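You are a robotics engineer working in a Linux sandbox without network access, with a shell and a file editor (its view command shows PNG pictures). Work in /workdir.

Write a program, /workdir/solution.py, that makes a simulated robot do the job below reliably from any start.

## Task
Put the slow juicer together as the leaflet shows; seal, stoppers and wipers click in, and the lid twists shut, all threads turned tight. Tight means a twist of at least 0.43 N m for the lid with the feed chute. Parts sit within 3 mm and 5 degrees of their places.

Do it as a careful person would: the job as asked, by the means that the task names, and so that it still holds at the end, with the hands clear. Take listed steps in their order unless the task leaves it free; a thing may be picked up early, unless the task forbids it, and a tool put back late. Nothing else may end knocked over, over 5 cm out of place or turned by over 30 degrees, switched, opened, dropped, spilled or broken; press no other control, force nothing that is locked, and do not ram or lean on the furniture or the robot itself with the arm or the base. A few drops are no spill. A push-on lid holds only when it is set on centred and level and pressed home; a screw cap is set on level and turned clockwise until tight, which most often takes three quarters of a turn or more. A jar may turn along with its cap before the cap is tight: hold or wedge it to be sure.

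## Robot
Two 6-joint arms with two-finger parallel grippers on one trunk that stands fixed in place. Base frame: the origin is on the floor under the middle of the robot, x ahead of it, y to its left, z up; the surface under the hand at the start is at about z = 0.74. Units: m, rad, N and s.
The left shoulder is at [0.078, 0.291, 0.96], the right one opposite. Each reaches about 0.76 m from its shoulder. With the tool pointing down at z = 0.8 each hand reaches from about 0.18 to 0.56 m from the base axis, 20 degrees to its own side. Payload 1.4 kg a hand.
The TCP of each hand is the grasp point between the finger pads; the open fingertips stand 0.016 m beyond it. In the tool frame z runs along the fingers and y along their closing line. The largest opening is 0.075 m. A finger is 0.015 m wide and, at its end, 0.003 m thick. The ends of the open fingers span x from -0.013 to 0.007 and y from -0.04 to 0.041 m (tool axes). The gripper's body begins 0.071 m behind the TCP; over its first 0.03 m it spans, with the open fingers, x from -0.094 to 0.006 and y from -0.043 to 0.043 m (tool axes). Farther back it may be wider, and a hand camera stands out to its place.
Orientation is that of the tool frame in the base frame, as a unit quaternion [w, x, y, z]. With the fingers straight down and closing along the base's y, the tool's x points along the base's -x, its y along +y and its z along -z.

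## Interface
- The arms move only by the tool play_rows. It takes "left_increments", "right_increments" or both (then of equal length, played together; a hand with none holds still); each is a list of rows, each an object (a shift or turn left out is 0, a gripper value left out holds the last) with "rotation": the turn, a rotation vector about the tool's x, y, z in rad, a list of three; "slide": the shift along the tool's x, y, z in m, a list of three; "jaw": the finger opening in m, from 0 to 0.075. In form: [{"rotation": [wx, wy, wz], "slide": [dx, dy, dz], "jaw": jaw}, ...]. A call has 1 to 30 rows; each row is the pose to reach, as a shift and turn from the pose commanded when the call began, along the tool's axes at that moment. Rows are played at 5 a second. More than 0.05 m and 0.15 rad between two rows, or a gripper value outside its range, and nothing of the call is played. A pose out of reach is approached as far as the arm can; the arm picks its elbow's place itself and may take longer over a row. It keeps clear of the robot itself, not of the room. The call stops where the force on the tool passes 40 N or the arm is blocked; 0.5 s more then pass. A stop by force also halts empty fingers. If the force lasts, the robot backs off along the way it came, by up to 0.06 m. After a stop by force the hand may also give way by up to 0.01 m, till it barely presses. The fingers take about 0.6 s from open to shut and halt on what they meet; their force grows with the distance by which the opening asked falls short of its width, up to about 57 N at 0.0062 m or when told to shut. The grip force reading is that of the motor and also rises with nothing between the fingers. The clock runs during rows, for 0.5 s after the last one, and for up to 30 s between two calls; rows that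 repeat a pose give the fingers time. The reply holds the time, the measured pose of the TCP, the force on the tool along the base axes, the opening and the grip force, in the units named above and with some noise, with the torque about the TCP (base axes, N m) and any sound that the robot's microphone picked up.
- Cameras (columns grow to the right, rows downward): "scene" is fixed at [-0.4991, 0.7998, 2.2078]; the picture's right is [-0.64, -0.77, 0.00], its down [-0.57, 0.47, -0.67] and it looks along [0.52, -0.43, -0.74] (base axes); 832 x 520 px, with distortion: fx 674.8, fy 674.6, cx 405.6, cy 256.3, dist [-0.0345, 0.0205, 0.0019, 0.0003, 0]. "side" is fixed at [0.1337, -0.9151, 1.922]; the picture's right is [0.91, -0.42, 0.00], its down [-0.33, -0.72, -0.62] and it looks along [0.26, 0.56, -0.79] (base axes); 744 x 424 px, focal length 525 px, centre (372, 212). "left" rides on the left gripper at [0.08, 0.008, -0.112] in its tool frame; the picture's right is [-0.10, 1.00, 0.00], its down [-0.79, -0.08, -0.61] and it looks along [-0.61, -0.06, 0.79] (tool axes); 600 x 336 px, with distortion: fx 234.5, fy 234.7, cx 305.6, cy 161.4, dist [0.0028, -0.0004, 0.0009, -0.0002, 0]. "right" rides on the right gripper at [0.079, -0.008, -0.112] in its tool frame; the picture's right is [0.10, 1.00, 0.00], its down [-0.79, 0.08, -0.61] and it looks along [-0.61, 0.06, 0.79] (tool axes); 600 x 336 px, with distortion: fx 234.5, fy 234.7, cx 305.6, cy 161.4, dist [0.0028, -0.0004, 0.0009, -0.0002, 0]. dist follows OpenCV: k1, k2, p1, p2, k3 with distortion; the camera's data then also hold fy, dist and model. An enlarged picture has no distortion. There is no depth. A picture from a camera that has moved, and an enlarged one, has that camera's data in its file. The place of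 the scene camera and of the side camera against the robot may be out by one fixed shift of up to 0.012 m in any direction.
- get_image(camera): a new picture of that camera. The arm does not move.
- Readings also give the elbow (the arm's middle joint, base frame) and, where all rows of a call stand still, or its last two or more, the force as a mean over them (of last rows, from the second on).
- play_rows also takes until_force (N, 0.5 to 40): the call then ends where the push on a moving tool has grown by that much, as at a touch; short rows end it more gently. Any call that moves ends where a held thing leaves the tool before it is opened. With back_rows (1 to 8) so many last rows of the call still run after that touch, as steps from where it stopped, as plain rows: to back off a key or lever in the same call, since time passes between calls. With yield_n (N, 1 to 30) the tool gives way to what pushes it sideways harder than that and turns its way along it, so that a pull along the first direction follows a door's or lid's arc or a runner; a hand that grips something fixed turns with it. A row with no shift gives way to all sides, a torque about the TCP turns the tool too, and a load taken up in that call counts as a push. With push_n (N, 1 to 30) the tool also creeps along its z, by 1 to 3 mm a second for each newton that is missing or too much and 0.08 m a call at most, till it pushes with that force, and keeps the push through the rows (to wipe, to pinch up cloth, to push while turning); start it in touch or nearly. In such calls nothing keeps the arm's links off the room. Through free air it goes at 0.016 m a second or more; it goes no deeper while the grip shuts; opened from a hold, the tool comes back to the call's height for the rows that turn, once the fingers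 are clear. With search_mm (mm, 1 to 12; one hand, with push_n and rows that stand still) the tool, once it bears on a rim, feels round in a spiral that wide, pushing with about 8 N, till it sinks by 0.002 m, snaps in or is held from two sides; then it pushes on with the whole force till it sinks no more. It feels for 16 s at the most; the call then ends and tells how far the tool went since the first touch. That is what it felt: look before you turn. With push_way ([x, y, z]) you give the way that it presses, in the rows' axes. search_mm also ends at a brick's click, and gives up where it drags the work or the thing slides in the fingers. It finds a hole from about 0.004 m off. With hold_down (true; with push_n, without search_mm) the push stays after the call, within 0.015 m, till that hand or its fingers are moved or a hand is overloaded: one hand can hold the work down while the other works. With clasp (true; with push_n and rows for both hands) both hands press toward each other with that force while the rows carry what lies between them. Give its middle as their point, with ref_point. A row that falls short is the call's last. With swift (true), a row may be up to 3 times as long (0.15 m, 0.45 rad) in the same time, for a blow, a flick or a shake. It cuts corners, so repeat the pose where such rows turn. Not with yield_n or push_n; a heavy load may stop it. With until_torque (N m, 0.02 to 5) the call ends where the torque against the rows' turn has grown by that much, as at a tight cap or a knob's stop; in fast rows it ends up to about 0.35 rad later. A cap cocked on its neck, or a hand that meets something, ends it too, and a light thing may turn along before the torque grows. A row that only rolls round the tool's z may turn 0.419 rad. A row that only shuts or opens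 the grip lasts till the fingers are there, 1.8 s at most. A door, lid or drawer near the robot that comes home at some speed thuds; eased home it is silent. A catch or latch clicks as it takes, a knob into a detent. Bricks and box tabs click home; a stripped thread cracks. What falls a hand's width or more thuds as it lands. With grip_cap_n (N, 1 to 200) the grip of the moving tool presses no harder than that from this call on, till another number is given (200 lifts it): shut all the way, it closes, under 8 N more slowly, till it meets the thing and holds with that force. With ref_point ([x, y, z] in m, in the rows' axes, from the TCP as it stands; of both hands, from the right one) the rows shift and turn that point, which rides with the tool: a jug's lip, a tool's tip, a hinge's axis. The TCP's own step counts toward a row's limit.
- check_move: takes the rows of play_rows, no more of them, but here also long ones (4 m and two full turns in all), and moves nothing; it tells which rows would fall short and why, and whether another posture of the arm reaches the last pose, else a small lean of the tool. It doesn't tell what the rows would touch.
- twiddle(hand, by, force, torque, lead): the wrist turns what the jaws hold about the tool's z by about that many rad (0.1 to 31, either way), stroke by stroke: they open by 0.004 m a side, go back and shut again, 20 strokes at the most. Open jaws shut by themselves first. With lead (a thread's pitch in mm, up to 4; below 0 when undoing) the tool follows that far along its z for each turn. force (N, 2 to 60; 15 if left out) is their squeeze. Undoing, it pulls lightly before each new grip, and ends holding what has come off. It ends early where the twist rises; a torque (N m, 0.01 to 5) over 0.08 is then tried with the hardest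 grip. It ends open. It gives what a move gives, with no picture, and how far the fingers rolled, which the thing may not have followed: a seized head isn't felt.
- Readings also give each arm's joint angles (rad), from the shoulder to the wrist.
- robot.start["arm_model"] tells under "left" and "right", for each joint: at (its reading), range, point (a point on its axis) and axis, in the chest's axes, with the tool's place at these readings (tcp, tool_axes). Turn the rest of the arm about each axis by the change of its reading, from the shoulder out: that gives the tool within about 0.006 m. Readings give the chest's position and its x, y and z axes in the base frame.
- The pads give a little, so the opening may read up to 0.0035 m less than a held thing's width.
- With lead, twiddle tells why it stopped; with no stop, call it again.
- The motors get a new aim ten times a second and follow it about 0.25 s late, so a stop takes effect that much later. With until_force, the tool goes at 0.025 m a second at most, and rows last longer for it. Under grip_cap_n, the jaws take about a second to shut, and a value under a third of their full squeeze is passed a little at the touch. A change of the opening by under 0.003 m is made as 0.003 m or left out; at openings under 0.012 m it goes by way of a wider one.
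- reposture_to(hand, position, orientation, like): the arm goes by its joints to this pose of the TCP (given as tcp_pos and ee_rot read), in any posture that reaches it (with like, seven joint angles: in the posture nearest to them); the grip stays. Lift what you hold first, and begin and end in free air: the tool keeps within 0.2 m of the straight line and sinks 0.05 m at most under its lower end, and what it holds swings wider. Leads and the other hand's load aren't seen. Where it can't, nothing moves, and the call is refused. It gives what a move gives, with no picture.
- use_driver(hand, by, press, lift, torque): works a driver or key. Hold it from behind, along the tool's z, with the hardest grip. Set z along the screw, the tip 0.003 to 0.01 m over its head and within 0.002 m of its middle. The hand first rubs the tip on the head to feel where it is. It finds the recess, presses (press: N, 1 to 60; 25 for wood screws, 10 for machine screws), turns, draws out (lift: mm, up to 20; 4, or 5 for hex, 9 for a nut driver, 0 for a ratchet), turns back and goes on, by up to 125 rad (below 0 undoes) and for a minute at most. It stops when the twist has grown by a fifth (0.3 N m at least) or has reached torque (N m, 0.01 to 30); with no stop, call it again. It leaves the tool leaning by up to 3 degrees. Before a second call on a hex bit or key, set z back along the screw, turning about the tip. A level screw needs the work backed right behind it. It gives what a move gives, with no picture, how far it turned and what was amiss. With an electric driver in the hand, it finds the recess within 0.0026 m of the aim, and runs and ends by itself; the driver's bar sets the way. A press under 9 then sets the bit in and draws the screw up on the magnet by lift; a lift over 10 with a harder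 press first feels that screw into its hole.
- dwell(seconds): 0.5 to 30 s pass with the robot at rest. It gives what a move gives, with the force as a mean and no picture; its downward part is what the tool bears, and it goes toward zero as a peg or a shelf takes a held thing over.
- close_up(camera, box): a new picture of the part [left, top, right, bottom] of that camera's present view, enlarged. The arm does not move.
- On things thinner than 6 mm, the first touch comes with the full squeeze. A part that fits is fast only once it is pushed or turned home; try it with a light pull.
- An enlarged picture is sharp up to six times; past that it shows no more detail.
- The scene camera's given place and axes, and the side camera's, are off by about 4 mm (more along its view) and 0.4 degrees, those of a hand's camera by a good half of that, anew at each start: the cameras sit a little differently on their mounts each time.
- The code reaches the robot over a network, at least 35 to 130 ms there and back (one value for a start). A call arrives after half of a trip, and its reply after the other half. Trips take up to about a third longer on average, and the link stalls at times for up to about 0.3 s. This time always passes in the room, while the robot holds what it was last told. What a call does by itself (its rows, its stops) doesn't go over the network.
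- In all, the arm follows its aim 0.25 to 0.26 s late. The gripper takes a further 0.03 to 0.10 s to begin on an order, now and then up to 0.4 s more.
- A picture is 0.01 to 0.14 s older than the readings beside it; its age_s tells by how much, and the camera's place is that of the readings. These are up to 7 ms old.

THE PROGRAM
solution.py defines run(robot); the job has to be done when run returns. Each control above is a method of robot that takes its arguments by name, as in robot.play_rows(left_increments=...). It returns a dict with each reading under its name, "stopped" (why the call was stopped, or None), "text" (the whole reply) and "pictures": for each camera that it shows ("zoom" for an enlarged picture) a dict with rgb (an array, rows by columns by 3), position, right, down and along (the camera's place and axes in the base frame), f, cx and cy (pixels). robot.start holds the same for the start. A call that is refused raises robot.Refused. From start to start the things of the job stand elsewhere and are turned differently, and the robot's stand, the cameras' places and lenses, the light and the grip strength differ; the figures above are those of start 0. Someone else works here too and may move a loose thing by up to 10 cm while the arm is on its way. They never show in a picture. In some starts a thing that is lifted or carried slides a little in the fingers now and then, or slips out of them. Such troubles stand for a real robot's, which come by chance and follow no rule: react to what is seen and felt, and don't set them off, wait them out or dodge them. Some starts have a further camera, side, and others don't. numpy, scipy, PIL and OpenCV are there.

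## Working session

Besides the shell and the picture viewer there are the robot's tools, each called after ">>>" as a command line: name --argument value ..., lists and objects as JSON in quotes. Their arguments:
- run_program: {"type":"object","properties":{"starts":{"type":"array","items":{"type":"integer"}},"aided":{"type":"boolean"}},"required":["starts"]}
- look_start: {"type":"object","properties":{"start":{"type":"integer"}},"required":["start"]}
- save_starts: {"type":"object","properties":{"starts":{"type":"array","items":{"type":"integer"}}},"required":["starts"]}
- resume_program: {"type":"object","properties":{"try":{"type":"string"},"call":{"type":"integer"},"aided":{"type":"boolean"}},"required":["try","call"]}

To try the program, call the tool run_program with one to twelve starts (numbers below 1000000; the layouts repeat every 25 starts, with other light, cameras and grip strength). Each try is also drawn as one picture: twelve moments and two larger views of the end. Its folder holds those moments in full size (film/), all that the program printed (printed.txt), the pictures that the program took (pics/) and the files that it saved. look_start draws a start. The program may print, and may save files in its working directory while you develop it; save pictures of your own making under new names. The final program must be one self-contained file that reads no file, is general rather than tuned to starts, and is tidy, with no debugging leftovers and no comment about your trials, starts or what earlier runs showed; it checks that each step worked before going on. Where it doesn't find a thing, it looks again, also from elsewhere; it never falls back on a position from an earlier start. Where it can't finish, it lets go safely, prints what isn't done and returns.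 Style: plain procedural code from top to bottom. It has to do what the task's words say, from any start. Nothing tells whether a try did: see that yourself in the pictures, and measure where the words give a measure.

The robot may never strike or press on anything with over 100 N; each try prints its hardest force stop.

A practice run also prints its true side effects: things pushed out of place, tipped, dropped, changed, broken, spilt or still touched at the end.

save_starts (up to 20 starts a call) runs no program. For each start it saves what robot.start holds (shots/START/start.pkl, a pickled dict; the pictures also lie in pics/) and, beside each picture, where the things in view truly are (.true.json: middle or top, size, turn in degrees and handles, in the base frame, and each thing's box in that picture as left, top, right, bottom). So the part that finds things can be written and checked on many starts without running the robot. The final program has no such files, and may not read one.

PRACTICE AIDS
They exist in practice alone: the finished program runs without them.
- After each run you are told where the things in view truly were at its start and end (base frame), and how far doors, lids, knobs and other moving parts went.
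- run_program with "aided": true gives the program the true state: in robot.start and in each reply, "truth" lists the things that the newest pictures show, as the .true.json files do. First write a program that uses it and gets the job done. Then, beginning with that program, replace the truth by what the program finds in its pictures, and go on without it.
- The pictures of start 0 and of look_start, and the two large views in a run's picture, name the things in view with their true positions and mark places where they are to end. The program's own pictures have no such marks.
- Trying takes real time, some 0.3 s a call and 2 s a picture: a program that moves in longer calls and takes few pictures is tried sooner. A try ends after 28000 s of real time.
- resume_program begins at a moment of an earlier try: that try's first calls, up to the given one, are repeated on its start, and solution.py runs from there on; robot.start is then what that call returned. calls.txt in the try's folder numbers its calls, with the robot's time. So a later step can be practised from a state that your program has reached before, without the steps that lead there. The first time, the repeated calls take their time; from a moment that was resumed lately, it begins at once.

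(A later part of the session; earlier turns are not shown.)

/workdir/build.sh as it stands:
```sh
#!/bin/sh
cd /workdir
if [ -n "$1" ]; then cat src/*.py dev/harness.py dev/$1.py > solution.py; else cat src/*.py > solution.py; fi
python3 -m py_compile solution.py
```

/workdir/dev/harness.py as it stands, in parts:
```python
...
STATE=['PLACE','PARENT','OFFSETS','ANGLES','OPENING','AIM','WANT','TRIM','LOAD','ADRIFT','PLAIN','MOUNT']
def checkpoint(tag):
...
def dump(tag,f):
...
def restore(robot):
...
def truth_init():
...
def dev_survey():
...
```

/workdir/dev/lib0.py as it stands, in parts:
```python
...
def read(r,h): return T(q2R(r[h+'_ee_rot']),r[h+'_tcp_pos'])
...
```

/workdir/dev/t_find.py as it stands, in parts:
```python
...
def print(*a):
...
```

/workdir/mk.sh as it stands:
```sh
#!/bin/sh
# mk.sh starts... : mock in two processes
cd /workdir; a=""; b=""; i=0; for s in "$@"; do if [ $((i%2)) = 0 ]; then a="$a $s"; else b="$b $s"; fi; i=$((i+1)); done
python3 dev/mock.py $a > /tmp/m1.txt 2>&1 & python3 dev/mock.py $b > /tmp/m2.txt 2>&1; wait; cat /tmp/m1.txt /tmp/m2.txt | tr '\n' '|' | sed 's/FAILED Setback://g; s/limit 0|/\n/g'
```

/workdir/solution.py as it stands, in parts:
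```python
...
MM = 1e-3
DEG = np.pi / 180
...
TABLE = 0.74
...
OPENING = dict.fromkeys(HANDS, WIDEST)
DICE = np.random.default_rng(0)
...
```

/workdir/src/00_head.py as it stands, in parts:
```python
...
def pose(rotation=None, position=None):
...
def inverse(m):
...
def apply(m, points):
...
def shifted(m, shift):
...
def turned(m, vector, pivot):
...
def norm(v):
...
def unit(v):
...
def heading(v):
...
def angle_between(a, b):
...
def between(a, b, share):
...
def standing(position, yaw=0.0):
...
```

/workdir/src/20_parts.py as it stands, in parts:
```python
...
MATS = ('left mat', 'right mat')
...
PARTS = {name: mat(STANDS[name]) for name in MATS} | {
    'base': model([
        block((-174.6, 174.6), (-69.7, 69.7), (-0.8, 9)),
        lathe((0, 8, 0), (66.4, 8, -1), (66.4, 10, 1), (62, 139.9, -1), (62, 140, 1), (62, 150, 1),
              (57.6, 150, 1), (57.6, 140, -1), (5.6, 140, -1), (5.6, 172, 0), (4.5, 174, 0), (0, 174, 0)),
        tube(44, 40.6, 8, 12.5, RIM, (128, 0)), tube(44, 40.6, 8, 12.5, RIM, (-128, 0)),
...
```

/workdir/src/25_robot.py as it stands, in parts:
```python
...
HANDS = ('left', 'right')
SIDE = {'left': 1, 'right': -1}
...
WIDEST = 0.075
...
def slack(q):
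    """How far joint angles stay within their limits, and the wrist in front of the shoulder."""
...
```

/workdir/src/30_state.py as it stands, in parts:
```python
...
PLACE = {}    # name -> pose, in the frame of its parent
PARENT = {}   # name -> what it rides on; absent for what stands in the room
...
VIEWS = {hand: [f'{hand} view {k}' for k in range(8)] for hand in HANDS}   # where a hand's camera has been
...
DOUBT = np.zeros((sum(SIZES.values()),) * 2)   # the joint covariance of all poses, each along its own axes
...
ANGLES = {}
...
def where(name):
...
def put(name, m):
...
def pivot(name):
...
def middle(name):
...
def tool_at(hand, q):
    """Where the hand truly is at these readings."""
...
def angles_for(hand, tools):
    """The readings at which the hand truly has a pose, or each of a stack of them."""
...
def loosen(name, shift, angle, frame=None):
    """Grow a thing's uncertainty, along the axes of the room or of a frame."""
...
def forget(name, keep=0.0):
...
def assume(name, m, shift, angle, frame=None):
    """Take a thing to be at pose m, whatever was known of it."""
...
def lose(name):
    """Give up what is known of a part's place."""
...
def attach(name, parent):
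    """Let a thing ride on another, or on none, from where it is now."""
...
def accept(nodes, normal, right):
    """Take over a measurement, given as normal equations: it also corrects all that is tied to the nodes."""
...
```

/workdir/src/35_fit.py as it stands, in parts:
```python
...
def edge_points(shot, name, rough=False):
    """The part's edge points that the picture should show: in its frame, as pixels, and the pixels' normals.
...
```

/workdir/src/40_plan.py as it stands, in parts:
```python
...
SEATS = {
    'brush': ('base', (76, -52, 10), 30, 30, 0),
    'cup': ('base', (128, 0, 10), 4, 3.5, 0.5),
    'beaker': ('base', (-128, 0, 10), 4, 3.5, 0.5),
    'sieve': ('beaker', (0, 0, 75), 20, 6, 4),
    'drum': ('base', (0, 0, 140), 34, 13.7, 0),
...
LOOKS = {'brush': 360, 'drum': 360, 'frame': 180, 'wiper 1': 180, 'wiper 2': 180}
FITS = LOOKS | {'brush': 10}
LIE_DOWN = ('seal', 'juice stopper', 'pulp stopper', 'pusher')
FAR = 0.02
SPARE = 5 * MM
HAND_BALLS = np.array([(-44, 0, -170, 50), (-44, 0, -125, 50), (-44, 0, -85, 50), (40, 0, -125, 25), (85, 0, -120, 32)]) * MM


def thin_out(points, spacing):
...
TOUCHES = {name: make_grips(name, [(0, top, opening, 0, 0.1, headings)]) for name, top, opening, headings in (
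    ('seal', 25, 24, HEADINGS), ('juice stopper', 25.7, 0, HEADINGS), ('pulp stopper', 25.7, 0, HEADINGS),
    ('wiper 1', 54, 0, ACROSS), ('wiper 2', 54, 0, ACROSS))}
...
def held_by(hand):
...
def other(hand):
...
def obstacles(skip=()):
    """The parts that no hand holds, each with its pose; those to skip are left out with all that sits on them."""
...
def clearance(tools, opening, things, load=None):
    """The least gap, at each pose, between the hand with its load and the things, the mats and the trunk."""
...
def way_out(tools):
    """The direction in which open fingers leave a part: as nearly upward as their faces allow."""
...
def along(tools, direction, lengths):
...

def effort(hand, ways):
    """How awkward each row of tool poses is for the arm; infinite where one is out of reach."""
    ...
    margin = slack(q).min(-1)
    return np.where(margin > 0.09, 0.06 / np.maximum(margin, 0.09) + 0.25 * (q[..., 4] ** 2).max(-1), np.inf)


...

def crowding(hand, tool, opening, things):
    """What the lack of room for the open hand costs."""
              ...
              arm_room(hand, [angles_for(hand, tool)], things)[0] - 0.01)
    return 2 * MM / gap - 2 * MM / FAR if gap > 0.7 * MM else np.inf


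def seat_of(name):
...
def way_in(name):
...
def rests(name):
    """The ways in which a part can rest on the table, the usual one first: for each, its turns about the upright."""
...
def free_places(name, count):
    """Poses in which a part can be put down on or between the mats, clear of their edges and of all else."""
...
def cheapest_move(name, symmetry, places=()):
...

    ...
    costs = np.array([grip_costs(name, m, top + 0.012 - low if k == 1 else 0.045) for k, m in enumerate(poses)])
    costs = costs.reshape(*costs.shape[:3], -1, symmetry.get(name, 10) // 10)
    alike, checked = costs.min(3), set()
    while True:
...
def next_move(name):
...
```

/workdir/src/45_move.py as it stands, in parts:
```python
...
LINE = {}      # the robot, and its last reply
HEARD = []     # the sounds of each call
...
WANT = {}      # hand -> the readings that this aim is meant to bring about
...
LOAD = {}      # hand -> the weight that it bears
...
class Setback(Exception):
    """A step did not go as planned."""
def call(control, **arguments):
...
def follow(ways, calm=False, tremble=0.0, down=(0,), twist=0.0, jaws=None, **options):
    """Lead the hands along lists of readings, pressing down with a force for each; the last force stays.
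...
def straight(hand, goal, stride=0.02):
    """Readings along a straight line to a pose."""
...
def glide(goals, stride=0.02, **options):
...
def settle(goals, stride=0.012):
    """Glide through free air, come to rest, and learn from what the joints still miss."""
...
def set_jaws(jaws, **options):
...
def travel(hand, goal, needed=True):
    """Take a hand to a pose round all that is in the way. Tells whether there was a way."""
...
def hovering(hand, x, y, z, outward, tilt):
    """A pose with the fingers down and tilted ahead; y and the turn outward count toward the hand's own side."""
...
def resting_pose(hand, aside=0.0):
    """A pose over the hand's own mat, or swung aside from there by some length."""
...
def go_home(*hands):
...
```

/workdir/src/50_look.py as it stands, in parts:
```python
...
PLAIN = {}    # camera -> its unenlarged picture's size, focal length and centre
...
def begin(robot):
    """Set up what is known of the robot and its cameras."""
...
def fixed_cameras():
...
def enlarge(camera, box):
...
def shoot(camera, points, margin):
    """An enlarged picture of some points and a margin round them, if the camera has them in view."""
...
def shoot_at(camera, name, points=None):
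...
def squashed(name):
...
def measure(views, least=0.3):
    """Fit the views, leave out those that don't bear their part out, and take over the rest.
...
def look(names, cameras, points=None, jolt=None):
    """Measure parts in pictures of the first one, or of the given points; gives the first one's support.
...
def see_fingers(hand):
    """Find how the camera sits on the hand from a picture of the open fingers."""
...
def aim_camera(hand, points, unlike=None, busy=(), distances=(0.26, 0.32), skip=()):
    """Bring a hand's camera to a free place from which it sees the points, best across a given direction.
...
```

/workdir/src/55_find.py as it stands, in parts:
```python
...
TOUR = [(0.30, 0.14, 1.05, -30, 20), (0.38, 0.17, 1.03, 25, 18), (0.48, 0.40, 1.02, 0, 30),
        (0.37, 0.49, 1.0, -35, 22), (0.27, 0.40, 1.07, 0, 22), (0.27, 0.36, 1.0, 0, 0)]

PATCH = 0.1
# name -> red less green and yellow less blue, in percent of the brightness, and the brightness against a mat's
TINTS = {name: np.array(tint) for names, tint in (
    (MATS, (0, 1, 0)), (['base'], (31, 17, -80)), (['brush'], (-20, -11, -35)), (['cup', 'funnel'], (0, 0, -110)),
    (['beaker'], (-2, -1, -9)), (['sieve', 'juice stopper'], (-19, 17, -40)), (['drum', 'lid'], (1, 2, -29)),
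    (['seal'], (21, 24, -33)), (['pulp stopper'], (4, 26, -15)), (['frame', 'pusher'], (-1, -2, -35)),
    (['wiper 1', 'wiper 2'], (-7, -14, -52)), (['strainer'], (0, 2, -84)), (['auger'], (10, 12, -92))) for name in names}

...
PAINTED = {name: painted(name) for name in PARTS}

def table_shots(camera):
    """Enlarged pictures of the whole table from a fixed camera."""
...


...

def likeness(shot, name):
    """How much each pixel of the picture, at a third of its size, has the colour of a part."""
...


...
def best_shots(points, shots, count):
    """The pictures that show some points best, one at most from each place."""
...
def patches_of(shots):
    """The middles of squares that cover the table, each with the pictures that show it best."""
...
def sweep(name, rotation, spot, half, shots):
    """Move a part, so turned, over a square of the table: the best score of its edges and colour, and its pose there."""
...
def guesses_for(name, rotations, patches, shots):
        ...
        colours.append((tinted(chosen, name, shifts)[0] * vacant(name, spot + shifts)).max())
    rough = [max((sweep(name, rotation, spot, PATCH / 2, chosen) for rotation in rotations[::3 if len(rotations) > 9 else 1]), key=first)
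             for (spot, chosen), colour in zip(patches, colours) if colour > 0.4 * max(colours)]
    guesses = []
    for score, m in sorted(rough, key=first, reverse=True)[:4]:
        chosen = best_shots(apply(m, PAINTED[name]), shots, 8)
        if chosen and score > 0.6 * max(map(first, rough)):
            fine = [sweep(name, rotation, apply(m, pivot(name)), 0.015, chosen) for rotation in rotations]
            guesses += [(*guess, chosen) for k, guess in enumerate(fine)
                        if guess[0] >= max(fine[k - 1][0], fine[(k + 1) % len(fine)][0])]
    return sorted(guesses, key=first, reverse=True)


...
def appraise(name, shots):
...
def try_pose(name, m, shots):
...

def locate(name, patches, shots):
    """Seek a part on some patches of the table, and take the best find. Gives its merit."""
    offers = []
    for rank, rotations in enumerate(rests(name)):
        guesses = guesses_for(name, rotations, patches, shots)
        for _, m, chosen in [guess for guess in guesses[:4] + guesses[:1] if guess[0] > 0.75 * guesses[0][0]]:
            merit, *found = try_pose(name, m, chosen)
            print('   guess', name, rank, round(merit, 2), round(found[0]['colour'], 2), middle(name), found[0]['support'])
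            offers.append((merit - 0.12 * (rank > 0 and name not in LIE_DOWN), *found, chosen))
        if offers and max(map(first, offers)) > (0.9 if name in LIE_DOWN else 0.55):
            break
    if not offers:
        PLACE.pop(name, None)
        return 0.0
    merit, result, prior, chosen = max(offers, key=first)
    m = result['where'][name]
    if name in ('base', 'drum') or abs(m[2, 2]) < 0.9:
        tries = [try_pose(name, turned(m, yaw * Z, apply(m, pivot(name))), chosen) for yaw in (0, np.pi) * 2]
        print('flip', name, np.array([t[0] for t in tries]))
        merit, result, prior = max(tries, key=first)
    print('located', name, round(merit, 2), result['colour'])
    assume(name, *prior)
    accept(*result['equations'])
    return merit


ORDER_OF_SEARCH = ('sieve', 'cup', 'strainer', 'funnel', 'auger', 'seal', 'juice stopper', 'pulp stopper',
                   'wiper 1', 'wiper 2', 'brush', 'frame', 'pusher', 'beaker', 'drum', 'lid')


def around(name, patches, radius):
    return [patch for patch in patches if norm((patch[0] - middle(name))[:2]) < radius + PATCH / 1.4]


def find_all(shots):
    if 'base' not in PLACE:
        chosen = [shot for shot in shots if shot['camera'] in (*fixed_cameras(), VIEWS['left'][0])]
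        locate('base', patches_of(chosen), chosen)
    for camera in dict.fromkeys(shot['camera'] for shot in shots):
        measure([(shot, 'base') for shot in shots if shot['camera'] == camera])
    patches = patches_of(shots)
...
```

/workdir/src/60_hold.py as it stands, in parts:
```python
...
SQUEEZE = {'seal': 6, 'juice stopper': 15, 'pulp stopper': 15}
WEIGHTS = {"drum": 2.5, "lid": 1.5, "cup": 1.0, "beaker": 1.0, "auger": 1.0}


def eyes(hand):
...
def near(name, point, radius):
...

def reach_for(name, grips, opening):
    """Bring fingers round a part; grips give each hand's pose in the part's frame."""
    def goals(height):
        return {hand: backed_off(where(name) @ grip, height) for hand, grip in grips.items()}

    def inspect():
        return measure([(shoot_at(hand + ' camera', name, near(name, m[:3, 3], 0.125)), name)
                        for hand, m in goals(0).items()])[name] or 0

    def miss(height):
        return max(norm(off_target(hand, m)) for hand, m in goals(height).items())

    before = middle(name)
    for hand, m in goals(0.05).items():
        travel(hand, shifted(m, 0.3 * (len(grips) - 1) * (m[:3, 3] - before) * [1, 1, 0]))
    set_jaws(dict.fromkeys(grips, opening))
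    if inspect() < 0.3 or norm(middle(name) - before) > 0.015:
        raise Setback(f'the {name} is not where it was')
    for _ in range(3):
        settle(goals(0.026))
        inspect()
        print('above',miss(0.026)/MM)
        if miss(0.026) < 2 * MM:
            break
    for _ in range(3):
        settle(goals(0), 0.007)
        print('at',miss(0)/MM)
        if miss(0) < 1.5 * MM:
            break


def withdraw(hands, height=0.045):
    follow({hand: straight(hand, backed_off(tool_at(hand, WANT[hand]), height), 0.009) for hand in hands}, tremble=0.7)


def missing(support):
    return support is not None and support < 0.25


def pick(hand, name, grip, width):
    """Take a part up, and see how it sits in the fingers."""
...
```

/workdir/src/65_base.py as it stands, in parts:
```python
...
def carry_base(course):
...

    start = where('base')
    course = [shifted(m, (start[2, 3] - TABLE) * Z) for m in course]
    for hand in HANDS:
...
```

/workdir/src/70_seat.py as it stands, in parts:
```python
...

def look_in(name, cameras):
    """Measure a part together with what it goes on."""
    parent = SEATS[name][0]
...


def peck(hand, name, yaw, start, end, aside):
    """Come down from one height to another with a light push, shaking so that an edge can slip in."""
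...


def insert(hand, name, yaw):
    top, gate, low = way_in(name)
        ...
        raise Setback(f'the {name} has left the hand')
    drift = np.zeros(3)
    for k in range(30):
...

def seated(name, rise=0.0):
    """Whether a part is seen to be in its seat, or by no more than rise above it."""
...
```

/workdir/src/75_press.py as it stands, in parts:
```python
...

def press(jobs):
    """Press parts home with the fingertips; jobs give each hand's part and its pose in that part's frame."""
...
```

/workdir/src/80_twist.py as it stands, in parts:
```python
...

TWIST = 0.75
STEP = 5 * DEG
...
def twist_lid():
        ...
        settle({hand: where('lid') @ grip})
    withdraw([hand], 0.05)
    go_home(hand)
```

```bash
cd /workdir && python3 - <<'E'
def sub(f,a,b,n=1):
    s=open(f).read(); assert s.count(a)>=1,(f,a); s=s.replace(a,b) if n==0 else s.replace(a,b,n); open(f,'w').write(s)
def cut(f,a,b,new):
    s=open(f).read(); i=s.index(a); j=s.index(b,i) if b else len(s); open(f,'w').write(s[:i]+new+s[j:])
F='src/55_find.py'
sub(F,'''PATCH = 0.1
''','''PATCH = 0.1
ORDER_OF_SEARCH = ('sieve', 'cup', 'strainer', 'funnel', 'auger', 'seal', 'juice stopper', 'pulp stopper',
                   'wiper 1', 'wiper 2', 'brush', 'frame', 'pusher', 'beaker', 'drum', 'lid')
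LEAST_MERIT = 0.42
MERIT = {}        # name -> how well the pictures bore the part out when it was found
DOUBTED = set()   # parts that have been sought anew during the present step
''')
cut(F,'def table_shots(','def likeness(','''def wide_shots(camera):
    """Enlarged pictures that together show what a camera sees of the table."""
    if camera in PARENT:
        width, height = PLAIN[camera]['size'] / 2
        return [enlarge(camera, [left, 0, left + width, height]) for left in (0, width / 2, width)]
    patch = np.array(list(itertools.product((-0.17, 0.17), (-0.23, 0.23), (0, 0.06))))
    return list(filter(None, (shoot(camera, patch + [x, y, TABLE], 0.02) for x in (0.35, 0.65) for y in (-0.43, 0, 0.43))))


def remembered(shots, view):
    """Pictures just taken by a hand's camera, tied to the place where it is now."""
    PARENT[view], PLACE[view] = shots[0]['camera'], np.eye(4)
    forget(view)
    attach(view, None)
    return [dict(shot, camera=view) for shot in shots]


def tour(hand):
    """Pictures of the hand's side of the table from several places; later tours stop elsewhere than the first."""
    shots = []
    for view, stop in zip(VIEWS[hand], TOUR):
        goal = hovering(hand, *(stop + bool(MERIT) * DICE.uniform(-1, 1, 5) * [0.03, 0.04, 0.01, 20, 6]))
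        if (slack(angles_for(hand, goal)) > 0.06 and clearance([goal], WIDEST, obstacles()) >= FAR
                and travel(hand, goal, needed=False)):
            call('dwell', seconds=0.5)
            shots += remembered(wide_shots(hand + ' camera'), view)
    return shots


''')
sub(F,'''    rough = [max((sweep(name, rotation, spot, PATCH / 2, chosen) for rotation in rotations[::3 if len(rotations) > 9 else 1]), key=first)
             for (spot, chosen), colour in zip(patches, colours) if colour > 0.4 * max(colours)]
    guesses = []
    for score, m in sorted(rough, key=first, reverse=True)[:4]:
        chosen = best_shots(apply(m, PAINTED[name]), shots, 8)
        if chosen and score > 0.6 * max(map(first, rough)):
''','''    some = rotations[::3 if len(rotations) > 9 else 1]
    rough = [(*max((sweep(name, rotation, spot, PATCH / 2, chosen) for rotation in some), key=first), chosen)
             for (spot, chosen), colour in zip(patches, colours) if colour >= 0.4 * max(colours)]
    rough.sort(key=first, reverse=True)
    guesses = []
    for score, m, chosen in rough[:1] + [guess for guess in rough[1:4] if guess[0] > 0.6 * rough[0][0]]:
        chosen = best_shots(apply(m, PAINTED[name]), shots, 8) or chosen
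''')
sub(F,'''            fine = [sweep(name, rotation, apply(m, pivot(name)), 0.015, chosen) for rotation in rotations]
            guesses += [(*guess, chosen) for k, guess in enumerate(fine)
                        if guess[0] >= max(fine[k - 1][0], fine[(k + 1) % len(fine)][0])]
''','''        fine = [sweep(name, rotation, apply(m, pivot(name)), 0.015, chosen) for rotation in rotations]
        guesses += [(*guess, chosen) for k, guess in enumerate(fine)
                    if guess[0] >= max(fine[k - 1][0], fine[(k + 1) % len(fine)][0])]
''')
cut(F,'def locate(',None,'''def locate(name, patches, shots):
    """Seek a part on some patches of the table, and take it to be at the best find."""
    offers = []
    for rank, rotations in enumerate(rests(name)):
        guesses = guesses_for(name, rotations, patches, shots)
        for _, m, chosen in guesses[:1] + [guess for guess in guesses[:4] if guess[0] > 0.75 * guesses[0][0]]:
            merit, *found = try_pose(name, m, chosen)
            print('   guess', name, rank, round(merit, 2), round(found[0]['colour'], 2), middle(name), found[0]['support'])
            offers.append((merit - 0.12 * (rank > 0 and name not in LIE_DOWN), *found, chosen))
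        if max(map(first, offers)) > (0.9 if name in LIE_DOWN else 0.55):
            break
    MERIT[name], result, prior, chosen = max(offers, key=first)
    m = result['where'][name]
    if name in ('base', 'drum') or abs(m[2, 2]) < 0.9:
        tries = [try_pose(name, turned(m, yaw * Z, apply(m, pivot(name))), chosen) for yaw in (0, np.pi) * 2]
        print('flip', name, np.array([t[0] for t in tries]))
        MERIT[name], result, prior = max(tries, key=first)
    assume(name, *prior)
    if MERIT[name] >= LEAST_MERIT:
        accept(*result['equations'])
    print('located', name, round(MERIT[name], 2), round(result['colour'], 2), middle(name) / MM, 'tilt', round(angle_between(Z, where(name)[:3, 2]) / DEG), 'yaw', round(heading(where(name)[:3, 0]) / DEG))


def locate_again(name, shots):
    """Seek a part anew, close to where it is taken to be."""
    spot = middle(name) * [1, 1, 0] + TABLE * Z
    chosen = best_shots(apply(where(name), PAINTED[name]), shots, 5)
    if chosen:
        locate(name, [(spot, chosen)], shots)


def find_base(shots):
    """Find the base, and by it the errors of the places from which the pictures were taken."""
    few = [shot for shot in shots if MERIT or shot['camera'] in (*fixed_cameras(), VIEWS['left'][0])]
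    locate('base', patches_of(few), few)
    for camera in dict.fromkeys(shot['camera'] for shot in shots):
        measure([(shot, 'base') for shot in shots if shot['camera'] == camera])
    locate_again('base', shots)


def close_shots(name):
    """Pictures of a part from close by, from two sides."""
    hands = [hand for hand in sorted(HANDS, key=lambda hand: -SIDE[hand] * middle(name)[1]) if not held_by(hand)]
    hand, points, ray, shots = hands[0], apply(where(name), PAINTED[name]), None, []
    for view in VIEWS[hand][len(TOUR):]:
        if aim_camera(hand, points, ray, distances=(0.2, 0.26, 0.32), skip=[name]):
            call('dwell', seconds=0.5)
            shot = shoot(hand + ' camera', points, 0.025)
            shots += remembered([shot], view) if shot else []
            ray = unit(where(hand + ' camera')[:3, 3] - middle(name))
    go_home(hand)
    return shots


def in_place(name, shots, share):
    """Whether the pictures, as far as they show its place, bear a part out by a share of its former merit."""
    chosen = best_shots(apply(where(name), PAINTED[name]), shots, 4)
    chosen = [shot for shot in chosen if len(edge_points(shot, name)[0]) > 25]
    if not chosen:
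        return True
    kept = DOUBT.copy()
    loosen(name, (1, 1, 0.3), (0.3, 0.3, 1))
    merit, result = appraise(name, chosen)
    N['placed'] = N.get('placed', '') + f' {name[:6]}:{merit / MERIT[name]:.2f}' * int(merit < 0.85 * MERIT[name])
    if merit > max(share * MERIT[name], LEAST_MERIT) and norm(result['where'][name][:3, 3] - where(name)[:3, 3]) > 2 * MM:
        accept(*result['equations'])
    else:
        DOUBT[:] = kept
    return merit > share * MERIT[name]


def check_table(hands, names=('base', *ORDER_OF_SEARCH)):
    """See from where the hands are that none of the loose parts has been moved."""
    shots = [shot for camera in fixed_cameras() + [hand + ' camera' for hand in hands] for shot in wide_shots(camera)]
    moved = [name for name in names if name not in PARENT and name not in DOUBTED and not in_place(name, shots, 0.58)]
    print('table', N.pop('placed', ''))
    DOUBTED.update(moved)
    if moved:
        raise Setback(f'the {moved[0]} is not where it was')


def survey():
    """Look the whole table over: check the loose parts that are known, and seek the others."""
    for hand in HANDS:
        travel(hand, resting_pose(hand, 0.35), needed=False)
    shots = [shot for camera in fixed_cameras() for shot in wide_shots(camera)]
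    for hand in HANDS:
        shots += [] if held_by(hand) else tour(hand)
        go_home(hand)
    if MERIT.get('base', 0) < LEAST_MERIT or not in_place('base', shots, 0.75):
        find_base(shots)
        if MERIT['base'] < LEAST_MERIT:
            raise Setback('the base is not to be seen')
    sought = [name for name in MATS + ORDER_OF_SEARCH
              if name not in PARENT and not (name in PLACE and in_place(name, shots, 0.75))]
    print('survey', N.pop('placed', ''), sought)
    patches = patches_of(shots)
    for name in sought:
        lose(name)
    for name in sought:
        locate(name, patches, shots)
    for name in sought:
        if name in SEATS and (MERIT[name] < 0.62 or where(name)[2, 2] < np.cos(4 * DEG) and name != 'brush'):
            locate_again(name, shots + close_shots(name))
    unseen = [name for name in sought if MERIT[name] < LEAST_MERIT]
    for name in unseen:
        lose(name)
    if unseen:
        raise Setback(f'the {unseen[0]} is not to be seen')
''')

F='src/60_hold.py'
sub(F,'''WEIGHTS = {"drum": 2.5, "lid": 1.5, "cup": 1.0, "beaker": 1.0, "auger": 1.0}
''','''WEIGHTS = {'drum': 2.5, 'lid': 1.5, 'cup': 1.0, 'beaker': 1.0, 'auger': 1.0}
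OVER_ALL = 0.885
''')
cut(F,'def reach_for(',None,'''def reach_for(name, grips, opening):
    """Bring fingers round a part; grips give each hand's pose in the part's frame."""
    def goals(height):
        return {hand: backed_off(where(name) @ grip, height) for hand, grip in grips.items()}

    def inspect():
        views = [(shoot_at(hand + ' camera', name, near(name, m[:3, 3], 0.125)), name) for hand, m in goals(0).items()]
        allow_jolt(views, name, (5, 5, 2), (3, 3, 8))
        if missing(measure(views)[name]) or norm(middle(name) - before) > 0.015:
            raise Setback(f'the {name} is not where it was')

    def miss(height):
        return max(norm(off_target(hand, m)) for hand, m in goals(height).items())

    before = middle(name)
    beside = {hand: shifted(m, 0.3 * (len(grips) - 1) * (m[:3, 3] - before) * [1, 1, 0]) for hand, m in goals(0.05).items()}
    for hand, m in beside.items():
        above = shifted(m, max(OVER_ALL - m[2, 3], 0) * Z)
        travel(hand, above if slack(angles_for(hand, above)) > 0.06 else m)
    set_jaws(dict.fromkeys(grips, opening))
    check_table(grips)
    for hand, m in beside.items():
        travel(hand, m)
    inspect()
    for _ in range(3):
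        settle(goals(0.026))
        inspect()
        print('above',miss(0.026)/MM)
        if miss(0.026) < 2 * MM:
            break
    for _ in range(3):
        settle(goals(0), 0.007)
        print('at',miss(0)/MM)
        if miss(0) < 1.5 * MM:
            break


def withdraw(hands, height=0.045):
    follow({hand: straight(hand, backed_off(tool_at(hand, WANT[hand]), height), 0.009) for hand in hands}, tremble=0.7)


def slide_in(hand):
    """By how much a held part may have slid in the fingers."""
    return (4, 0.5, 4), (2, 10, 2), where(hand)


def pick(hand, name, grip, width):
    """Take a part up, and see how it sits in the fingers."""
    TRIED.append((name, hand, where(name) @ grip))
    reach_for(name, {hand: grip}, width + 2 * SPARE)
    set_jaws({hand: 0.0}, grip_cap_n=SQUEEZE.get(name, 200))
    print('width', width / MM, OPENING[hand] / MM, LINE['reply'][hand + '_gripper_force'])
    if not max(width - 6 * MM, EMPTY) < OPENING[hand] < width + 3 * MM:
        raise Setback(f'the fingers did not get hold of the {name}')
    attach(name, hand)
    loosen(name, (0.8, 2, 0.8), 2.5, where(hand))
    LOAD[hand] = WEIGHTS.get(name, 0.3)
    loosen(hand, 0.3 * LOAD[hand], 0.1 * LOAD[hand])
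    glide({hand: shifted(tool_at(hand, WANT[hand]), 0.045 * Z)}, 0.008, tremble=0.5)
    if missing(look([name], eyes(hand), jolt=slide_in(hand))) or OPENING[hand] < EMPTY:
        raise Setback(f'the {name} did not come up with the hand')


def let_go(hand, spare=3 * MM):
    """Open the fingers a little, and leave the part."""
    name = held_by(hand)
    attach(name, None)
    LOAD[hand] = 0.0
    follow({hand: [WANT[hand]] * 4}, jaws={hand: OPENING[hand] + 2 * spare})
    withdraw([hand])


def set_down(hand, name, m):
    """Put a part down at a free place, and see how it has come to rest."""
    travel(hand, shifted(m, 0.04 * Z) @ inverse(PLACE[name]))
    loosen(name, 0.5, 1)
    if missing(look([name], eyes(hand), jolt=slide_in(hand))):
        raise Setback(f'the {name} has slipped in the fingers')
    settle({hand: shifted(m, 4 * MM * Z) @ inverse(PLACE[name])})
    glide({hand: shifted(m, -1.5 * MM * Z) @ inverse(PLACE[name])}, 0.0015, tremble=0.5)
    let_go(hand, SPARE)
    assume(name, m, (3, 3, 1), (5, 5, 10))
    if missing(look([name], eyes(hand))):
        raise Setback(f'the {name} did not stay as it was put down')
    go_home(hand)


def put_aside(hand):
    """Put the held part down at the free place that suits its grip best."""
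    name, things = held_by(hand), obstacles()
    places = free_places(name, 100)
    tools = np.reshape(places, (-1, 4, 4)) @ inverse(PLACE[name])
    costs = effort(hand, along(tools, Z, [0, 0.05])) + 3 * np.maximum(0.15 - SIDE[hand] * tools[:, 1, 3], 0)
    for k in np.argsort(costs):
        if costs[k] < np.inf and crowding(hand, tools[k], OPENING[hand] + 2 * SPARE, things) < 0.3:
            return set_down(hand, name, places[k])
    raise Setback(f'there is no room to put the {name} down')


def review_grip(hand):
    """Find out whether a part is still in the fingers, and how it hangs there."""
    name = held_by(hand)
    if OPENING[hand] < EMPTY:
        LOAD[hand] = 0.0
        return attach(name, None)
    tool, m = where(hand), where(name)
    reach = norm(middle(name) - tool[:3, 3]) + PARTS[name]['radius']
    shots = list(filter(None, (shoot(camera, tool[None, :3, 3], reach) for camera in eyes(hand) + fixed_cameras())))
    offers = []
    for angle in (0, *range(-90, 91, 15)) * (not squashed(name)):
        prior = turned(m, angle * DEG * tool[:3, 1], tool[:3, 3]), (5, 1, 5), (3, 8, 3), tool
        assume(name, *prior)
        merit, result = appraise(name, shots)
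        offers.append((merit - 0.0005 * abs(angle), result, prior))
    if offers:
        print('review', np.array([o[0] for o in offers]))
        _, result, prior = max(offers, key=first)
        assume(name, *prior)
        accept(*result['equations'])
''')
sub(F,'OVER_ALL = 0.885\n','OVER_ALL = 0.885   # fingers at this height are above all loose parts\nEMPTY = 0.6 * MM\n')

F='src/40_plan.py'
sub(F,'''SPARE = 5 * MM
''','''SPARE = 5 * MM
TRIED = []   # the grips of the present step: part, hand and tool pose
''')
sub(F,'''    costs = costs.reshape(*costs.shape[:3], -1, symmetry.get(name, 10) // 10)
''','''    for tried, hand, tool in TRIED:
        gaps = norm((poses[0] @ grips['tool'] - tool)[..., :3, :].reshape(*grips['valid'].shape, -1) * ([1, 1, 1, 30] * 3))
        costs[0, HANDS.index(hand)] += (tried == name) * np.maximum(1 - gaps, 0)
    costs = costs.reshape(*costs.shape[:3], -1, symmetry.get(name, 10) // 10)
''')

F='src/65_base.py'
cut(F,'''    start = where('base')
    course = [shifted''',None,'''    def reached():
        m = between(*(where(hand) @ inverse(grips[hand]) for hand in HANDS), 0.5)
        return standing([*m[:2, 3], 0], heading(m[:3, 0]) - heading(start[:3, 0])) @ pose(start[:3, :3], start[2, 3] * Z)

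    start = where('base')
    course = [shifted(m, (start[2, 3] - TABLE) * Z) for m in course]
    fine = [between(a, b, share) for a, b in zip([start] + course, course) for share in (0.5, 1)]
    LOAD.update(dict.fromkeys(HANDS, 12.5))
    try:
        bear(start)
        for k in range(0, len(fine), 12):
            lead(fine[k:k + 12], BASE_LIFT, tremble=0.7)
            print('carry',heights(fine[k:k + 12][-1])/MM,[off_target(h,shifted(fine[k:k + 12][-1],BASE_LIFT*Z)@grips[h])/MM for h in HANDS],OPENING)
            if min(OPENING.values()) < EMPTY:
                raise Setback('the base has slipped from a hand')
    finally:
        end = reached()
        lead([shifted(end, height * Z) for height in np.linspace(heights(end).min(), -0.008, 8)], 0, tremble=0.7)
        for share in (0.5, 0):
            for hand in HANDS:
                LOAD[hand] *= share
            lead([end], 0)
        put('base', reached())
        loosen('base', (3, 3, 2), (1, 1, 2))


def place_base():
    """Bring the base, in one or more strokes, to where both hands can work on it."""
    set_jaws(dict.fromkeys(HANDS, 0.015))
    for _ in range(6):
        course = base_course()
        if len(course) < 6:
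            return go_home(*HANDS)
        grips, count = base_grips(course)
        print('stroke',count,len(course),course[count-1][:2,3],heading(course[count-1][:3,0])/DEG)
        reach_for('base', grips, 0.015)
        set_jaws(dict.fromkeys(HANDS, 0.0), grip_cap_n=200)
        print('base width',OPENING)
        if not all(EMPTY < OPENING[hand] < 8 * MM for hand in HANDS):
            raise Setback('the fingers did not get hold of the base')
        carry_base(course[:count])
        set_jaws(dict.fromkeys(HANDS, 0.015))
        withdraw(HANDS)
        if missing(look(['base'], fixed_cameras() + eyes('left') + eyes('right'), jolt=((10, 10, 1), (1, 1, 6)))):
            raise Setback('the base is not where it was put')
    raise Setback('the base does not get to its place')
''')

F='src/70_seat.py'
cut(F,'def look_in(','def peck(','''def look_in(name, cameras, jolt=None):
    """Measure a part together with what it goes on."""
    parent = SEATS[name][0]
    mouth = apply(seat_of(name), way_in(name)[1] * Z)
    points = np.vstack([apply(where(name), PARTS[name]['skin']), near(parent, mouth, 0.04), mouth])
    return look([name, parent], cameras, points, jolt)


def best_yaw(hand, name):
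    """The turn in its seat to which the hand can best bring the held part; rather that of the leaflet."""
    top, _, low = way_in(name)
    yaws = np.arange(0, 360, FITS.get(name, 10))
    tools = np.array([over_seat(name, yaw * DEG, low) for yaw in yaws])
    ways = np.concatenate([along(tools, way_out(tools), [0, 0.05]), along(tools, Z, [top + 0.012 - low])], -3)
    costs = effort(hand, ways) + 1.5 * (yaws % LOOKS.get(name, 10) > 0)
    for k in np.flatnonzero(costs < np.inf):
        costs[k] += crowding(hand, tools[k], OPENING[hand] + 4 * MM, obstacles(), 0.0)
    if costs.min() == np.inf:
        raise Setback(f'the {name} cannot be brought to its place in this grip')
    return yaws[np.argmin(costs)] * DEG


''')
cut(F,'def insert(','''    drift = np.zeros(3)''','''def insert(hand, name):
    """Bring the held part into its seat, so far that it can be let go."""
    def measure_grip(cameras):
        if missing(look_in(name, cameras, slide_in(hand))) or OPENING[hand] < EMPTY:
            raise Setback(f'the {name} has slipped in the fingers')

    top, gate, low = way_in(name)
    yaw, cameras = best_yaw(hand, name), eyes(hand) + eyes(other(hand))
    travel(hand, over_seat(name, yaw, top + 0.012))
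    watch(other(hand), name, [over_seat(name, yaw, height) for height in (gate, low, top + 0.03)])
    check_table([other(hand)], ['base'])
    loosen(name, 0.5, 1)
    measure_grip(cameras + fixed_cameras())
''')
sub(F,'''                look_in(name, cameras)
                print('  gate''','''                measure_grip(cameras)
                print('  gate''')
cut(F,'def seated(',None,'''def seated(name, rise):
    """Whether a part is taken to be in its seat, or by no more than rise above it."""
    m, slim = on_seat(name), 1.4 if 'wiper' in name else 1
    return norm(m[:2, 3]) < 3.5 * MM * slim and -3.5 * MM < m[2, 3] < 3 * MM + rise and m[2, 2] > np.cos(4.5 * DEG * slim)


def check_seat(name, rise):
    """See that a part sits in its place, in doubt also from elsewhere. If it doesn't, it counts as loose again."""
    points = apply(seat_of(name), thin_out(PARTS[name]['skin'], 0.015))
    for hand in (None, *HANDS):
        if hand:
            aim_camera(hand, points, unit(where(hand + ' camera')[:3, 3] - points.mean(0)), skip=[name])
            loosen(name, 2, 2)
        support = look_in(name, eyes('left') + eyes('right') + fixed_cameras() * bool(hand), (4, 6))
        print('SET', name, on_seat(name)[:3, 3] / MM, round(angle_between(Z, on_seat(name)[:3, 2]) / DEG, 1), support, seated(name, rise))
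        if not missing(support) and seated(name, rise):
            return
    attach(name, None)
    raise Setback(f'the {name} does not sit in its place')


def take_as_seated(name):
    assume(name, seat_of(name) @ standing(None, heading(on_seat(name)[:3, 0])), 0.4, (0.4, 0.4, 1.5))


def fetch(name):
    """Get a part into a hand that can bring it to its seat, if need be by way of other places."""
    for _ in range(4):
        move = next_move(name)
        print('PART', name, move['hand'], 'seat', move['seat'], 'tilts', np.array([angle_between(-Z, (m @ move['grip'])[:3, 2]) // DEG for m in (where(name), move['goal'])]), move['goal'][:3, 3], move['goal'][:3, 2])
        pick(move['hand'], name, move['grip'], move['width'])
        if move['seat']:
            return
        set_down(move['hand'], name, move['goal'])
    raise Setback(f'the {name} does not come to lie well')


def set_in(name):
    """Set a part in its place; what has to be pressed or twisted home stays a little above it."""
    rise = RISE.get(name, 0) * MM
    if name not in PARENT:
        fetch(name)
    hand = PARENT[name]
    if hand in HANDS:
        insert(hand, name)
        let_go(hand)
        put(name, shifted(where(name), -max(on_seat(name)[2, 3] - rise, 0) * Z))
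        attach(name, SEATS[name][0])
        loosen(name, (1, 1, 2), 1.5)
    check_seat(name, rise)
    if name not in RISE:
        take_as_seated(name)
    go_home(*sorted(HANDS, key=lambda each: each != hand))
''')
sub('src/40_plan.py','''def crowding(hand, tool, opening, things):''','''def crowding(hand, tool, opening, things, least=0.7 * MM):''')
sub('src/40_plan.py','''    return 2 * MM / gap - 2 * MM / FAR if gap > 0.7 * MM else np.inf''','''    return 2 * MM / max(gap, 0.5 * MM) - 2 * MM / FAR if gap > least else np.inf''')
sub('src/70_seat.py','obstacles(), 0.0)','obstacles(), -1.5 * MM)')

F='src/75_press.py'
cut(F,'def press(',None,'''def snaps():
    return ' '.join(HEARD).count('snap')


def press(jobs, tremble):
    """Press on parts, harder and harder, till they click; jobs give each hand's part and its pose in that part's frame."""
    def goals(height):
        return {hand: shifted(where(name) @ touch, height * Z) for hand, (name, touch) in jobs.items()}

    def push(hands, low, high):
        forces = np.r_[np.linspace(low, high, int(abs(high - low) / 2.5) + 2), high, high]
        if not follow({hand: [spots[hand]] * len(forces) for hand in hands}, down=forces, tremble=tremble):
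            raise Setback('the press was stopped')
        print('  push', high, {h: (off_target(h, goals(0)[h]) / MM, LINE['reply'][h + '_ft_force']) for h in hands})

    set_jaws({hand: TOUCHES[name]['width'][0] for hand, (name, _) in jobs.items()}, grip_cap_n=200)
    for hand, goal in goals(0.03).items():
        travel(hand, goal)
    for _ in range(4):
        settle(goals(5 * MM))
        for hand, (name, _) in jobs.items():
            look_in(name, eyes(hand) + eyes(other(hand)) * (len(jobs) == 1))
        if max(norm(off_target(hand, m)[:2]) for hand, m in goals(0).items()) < 1.8 * MM:
            break
    glide(goals(0), 0.002, tremble=0.7)
    spots, force = {hand: WANT[hand] for hand in jobs}, 4
    push(jobs, 0, force)
    while snaps() < len(jobs) and force < HARDEST:
        for hand in jobs:
            push([hand], force, force + 4)
        force += 4
    push(jobs, force, 3)
    withdraw(list(jobs), 0.03)


def click_in(names):
    """Press one part home, or two that balance each other."""
    names = sorted(names, key=lambda name: -middle(name)[1])
    for tremble in (0, 0.5):
        jobs = {}
        for name, choice in zip(names, [HANDS] if len(names) == 1 else [[hand] for hand in HANDS]):
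            hand, touch = choose_touch(name, choice)
            jobs[hand] = name, touch
        print('CLICK', {h: (n, (where(n) @ t)[:3, 2]) for h, (n, t) in jobs.items()})
        if len(jobs) == 1:
            watch(other(hand), name, [shifted(where(name) @ touch, height * Z) for height in (0, 0.04, -0.06)])
        press(jobs, tremble)
        for name in names:
            loosen(name, (0.7, 0.7, 2), 1.5)
            check_seat(name, MM)
        go_home(*sorted(HANDS, key=lambda hand: hand not in jobs))
        if snaps() >= len(names):
            break
    if snaps() < len(names) and max(on_seat(name)[2, 3] for name in names) > 0.8 * MM:
        raise Setback(f'the {names[0]} does not click in')
    for name in names:
        take_as_seated(name)
''')
F='src/80_twist.py'
sub(F,'TWIST = 0.75','TWIST = 0.8')
sub(F,'''    withdraw([hand], 0.05)
    go_home(hand)''','''    withdraw([hand], 0.05)
    go_home(hand)
    if not tight:
        raise Setback('the lid does not become tight')''')
open('src/90_run.py','w').write('''
# ---------------------------------------------------------------- the job

STEPS = [('base',), ('brush',), ('cup',), ('beaker',), ('sieve',), ('drum',), ('seal',), ('juice stopper', 'pulp stopper'),
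         ('frame',), ('wiper 1',), ('wiper 2',), ('strainer',), ('auger',), ('lid',), ('funnel',), ('pusher',)]
ATTEMPTS = 7


def get_clear():
    """Draw the hands up and away from whatever they are at; a held part comes along."""
    for hand in HANDS:
        WANT[hand], name = ANGLES[hand], held_by(hand)
        if name:
            review_grip(hand)
        if not held_by(hand):
            LOAD[hand] = 0.0
            follow({hand: [WANT[hand]] * 3}, jaws={hand: OPENING[hand] + 6 * MM})
    for hand in HANDS:
        name, things = held_by(hand), obstacles()
        for _ in range(5):
            tool = tool_at(hand, WANT[hand])
            above = shifted(tool, 0.025 * Z) if name else backed_off(tool, 0.025)
            if clearance([tool], OPENING[hand], things, name) > 0.012 or slack(angles_for(hand, above)) < 0.03:
                break
            follow({hand: straight(hand, above, 0.009)}, tremble=0.7)


def do_step(names):
    if names == ('base',):
        return place_base()
    for name in names:
        set_in(name)
    if names[0] in TOUCHES:
        click_in(names)
    if names == ('lid',):
        twist_lid()


def put_all_aside():
    for hand in filter(held_by, HANDS):
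        put_aside(hand)


def carry_out(names):
    """Do a step; after a setback, look the table over and try again. Tells whether it is done."""
    for notes in (HEARD, TRIED, DOUBTED):
        notes.clear()
    for attempt in range(ATTEMPTS):
        try:
            if attempt:
                get_clear()
            if attempt or not MERIT:
                survey()
            if attempt % 2 == 0:
                put_all_aside()
            do_step(names)
            return True
        except Setback as setback:
            print(f'Setback: {setback}.')
    return False


def give_up(steps):
    """Let go safely, and tell what is not done."""
    for action in (get_clear, put_all_aside, lambda: go_home(*HANDS)):
        try:
            action()
        except Setback as setback:
            print(f'Setback: {setback}.')
    print('Not done:', ', '.join(name for names in steps for name in names))


def run(robot):
    begin(robot)
    for hand in HANDS:
        see_fingers(hand)
    for number, names in enumerate(STEPS):
        if not carry_out(names):
            return give_up(STEPS[number:])
    print('The juicer is put together.')
''')
E
cat > dev/m7.py <<'E'
STATE+=['MERIT']
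_survey=survey
def survey():
    _survey()
    if not N.get('surveyed'): N['surveyed']=1; checkpoint('survey')
_Setback_init=Setback.__init__
def _init(s,*a): _Setback_init(s,*a); N['sb']=N.get('sb',0)+1; dump('fail',f"fail{N['sb']}.pkl"); builtins.print(f"[{N['call']}] setback:",*a)
Setback.__init__=_init
@guard
def run(robot):
    tag='survey'
    if robot.start['t']>0: tag=restore(robot)
    else:
        begin(robot)
        for h in HANDS: see_fingers(h)
    for names in STEPS[[s[0] for s in STEPS].index(tag)+1 if tag!='survey' else 0:]:
        if not carry_out(names): give_up([names]); builtins.print('GAVE UP',names); return
        checkpoint(names[0])
        if names[0]==UNTIL: break
    builtins.print('DONE',N['t'])
UNTIL='pusher'
E
cat > dev/m8.py <<'E'
def survey():
    if not MERIT: truth_init(); dev_survey(); MERIT.update(dict.fromkeys(PARTS,0.7))
def check_table(*a): pass
def allow_jolt(*a): pass
def snaps(): return 2
_place_base=place_base
def place_base():
    WIDTH.update(left=0.004,right=0.004); _place_base(); WIDTH.clear()
@guard
def run(robot):
    begin(robot)
    for names in STEPS:
        if not carry_out(names): give_up([names]); builtins.print('GAVE UP',names); return
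E
./build.sh m8 && ./mk.sh 0 1 2 3 4 5; grep -h Setback /tmp/mock/000_start[0-5]/log.txt | head
```

```text
GAVE UP ('lid',)|0 sim 4696 calls 5350 cpu 51 
GAVE UP ('lid',)|2 sim 2619 calls 2767 cpu 62 limit 402|GAVE UP ('lid',)|4 sim 2531 calls 2662 cpu 95 limit 16|FAILED KeyError: 'fields'|1 sim 2500 calls 2616 cpu 42 
GAVE UP ('lid',)|3 sim 4693 calls 5380 cpu 50 
GAVE UP ('lid',)|5 sim 2294 calls 2349 cpu 66 limit 486|[1172 1337] Setback: the lid does not become tight.
[1868 1896] Setback: the lid does not become tight.
[2564 2455] Setback: the lid does not become tight.
[3260 3015] Setback: the lid does not become tight.
[3956 3574] Setback: the lid does not become tight.
[4652 4134] Setback: the lid does not become tight.
[5348 4693] Setback: the lid does not become tight.
[1171 1344] Setback: the lid does not become tight.
[1833 1876] Setback: the lid does not become tight.
[2615 2499] Setback: the pusher cannot be brought to its place in this grip.
```

```bash
cd /workdir && cat >> dev/m8.py <<'E'
def stroke(*a): return True
def review_grip(*a): pass
E
./build.sh m8 && ./mk.sh 0 1 2 3 4 5; grep -B6 -h Setback /tmp/mock/000_start[0-5]/log.txt | grep -v settle | cut -c1-160 | head -20
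```

```text
0 sim 893 calls 545 cpu 30 
2 sim 942 calls 573 cpu 32 
4 sim 903 calls 553 cpu 27 
1 sim 905 calls 552 cpu 31 
3 sim 899 calls 556 cpu 29 
5 sim 917 calls 566 cpu 30 
```

```bash
cd /workdir && python3 - <<'E'
def sub(f,a,b,n=1):
    s=open(f).read(); assert s.count(a)>=1,(f,a); s=s.replace(a,b) if n==0 else s.replace(a,b,n); open(f,'w').write(s)
sub('src/40_plan.py','def effort(hand, ways):','def effort(hand, ways, least=0.09):')
sub('src/40_plan.py','np.where(margin > 0.09, 0.06 / np.maximum(margin, 0.09)','np.where(margin > least, 0.06 / np.maximum(margin, least)')
sub('src/70_seat.py','costs = effort(hand, ways) + 1.5','costs = effort(hand, ways, 0.03) + 1.5')
E
cat > dev/ed.py <<'E'
def sub(f,a,b,n=1):
    f='/workdir/'+(f if '/' in f else [x for x in __import__('glob').glob('src/'+f+'*',root_dir='/workdir')][0])
    s=open(f).read(); assert s.count(a)>=1,(f,a); s=s.replace(a,b) if n==0 else s.replace(a,b,n); open(f,'w').write(s)
def cut(f,a,b,new):
    f='/workdir/'+(f if '/' in f else [x for x in __import__('glob').glob('src/'+f+'*',root_dir='/workdir')][0])
    s=open(f).read(); i=s.index(a); j=s.index(b,i) if b else len(s); open(f,'w').write(s[:i]+new+s[j:])
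E
./build.sh m7
```

```text
(no output)
```

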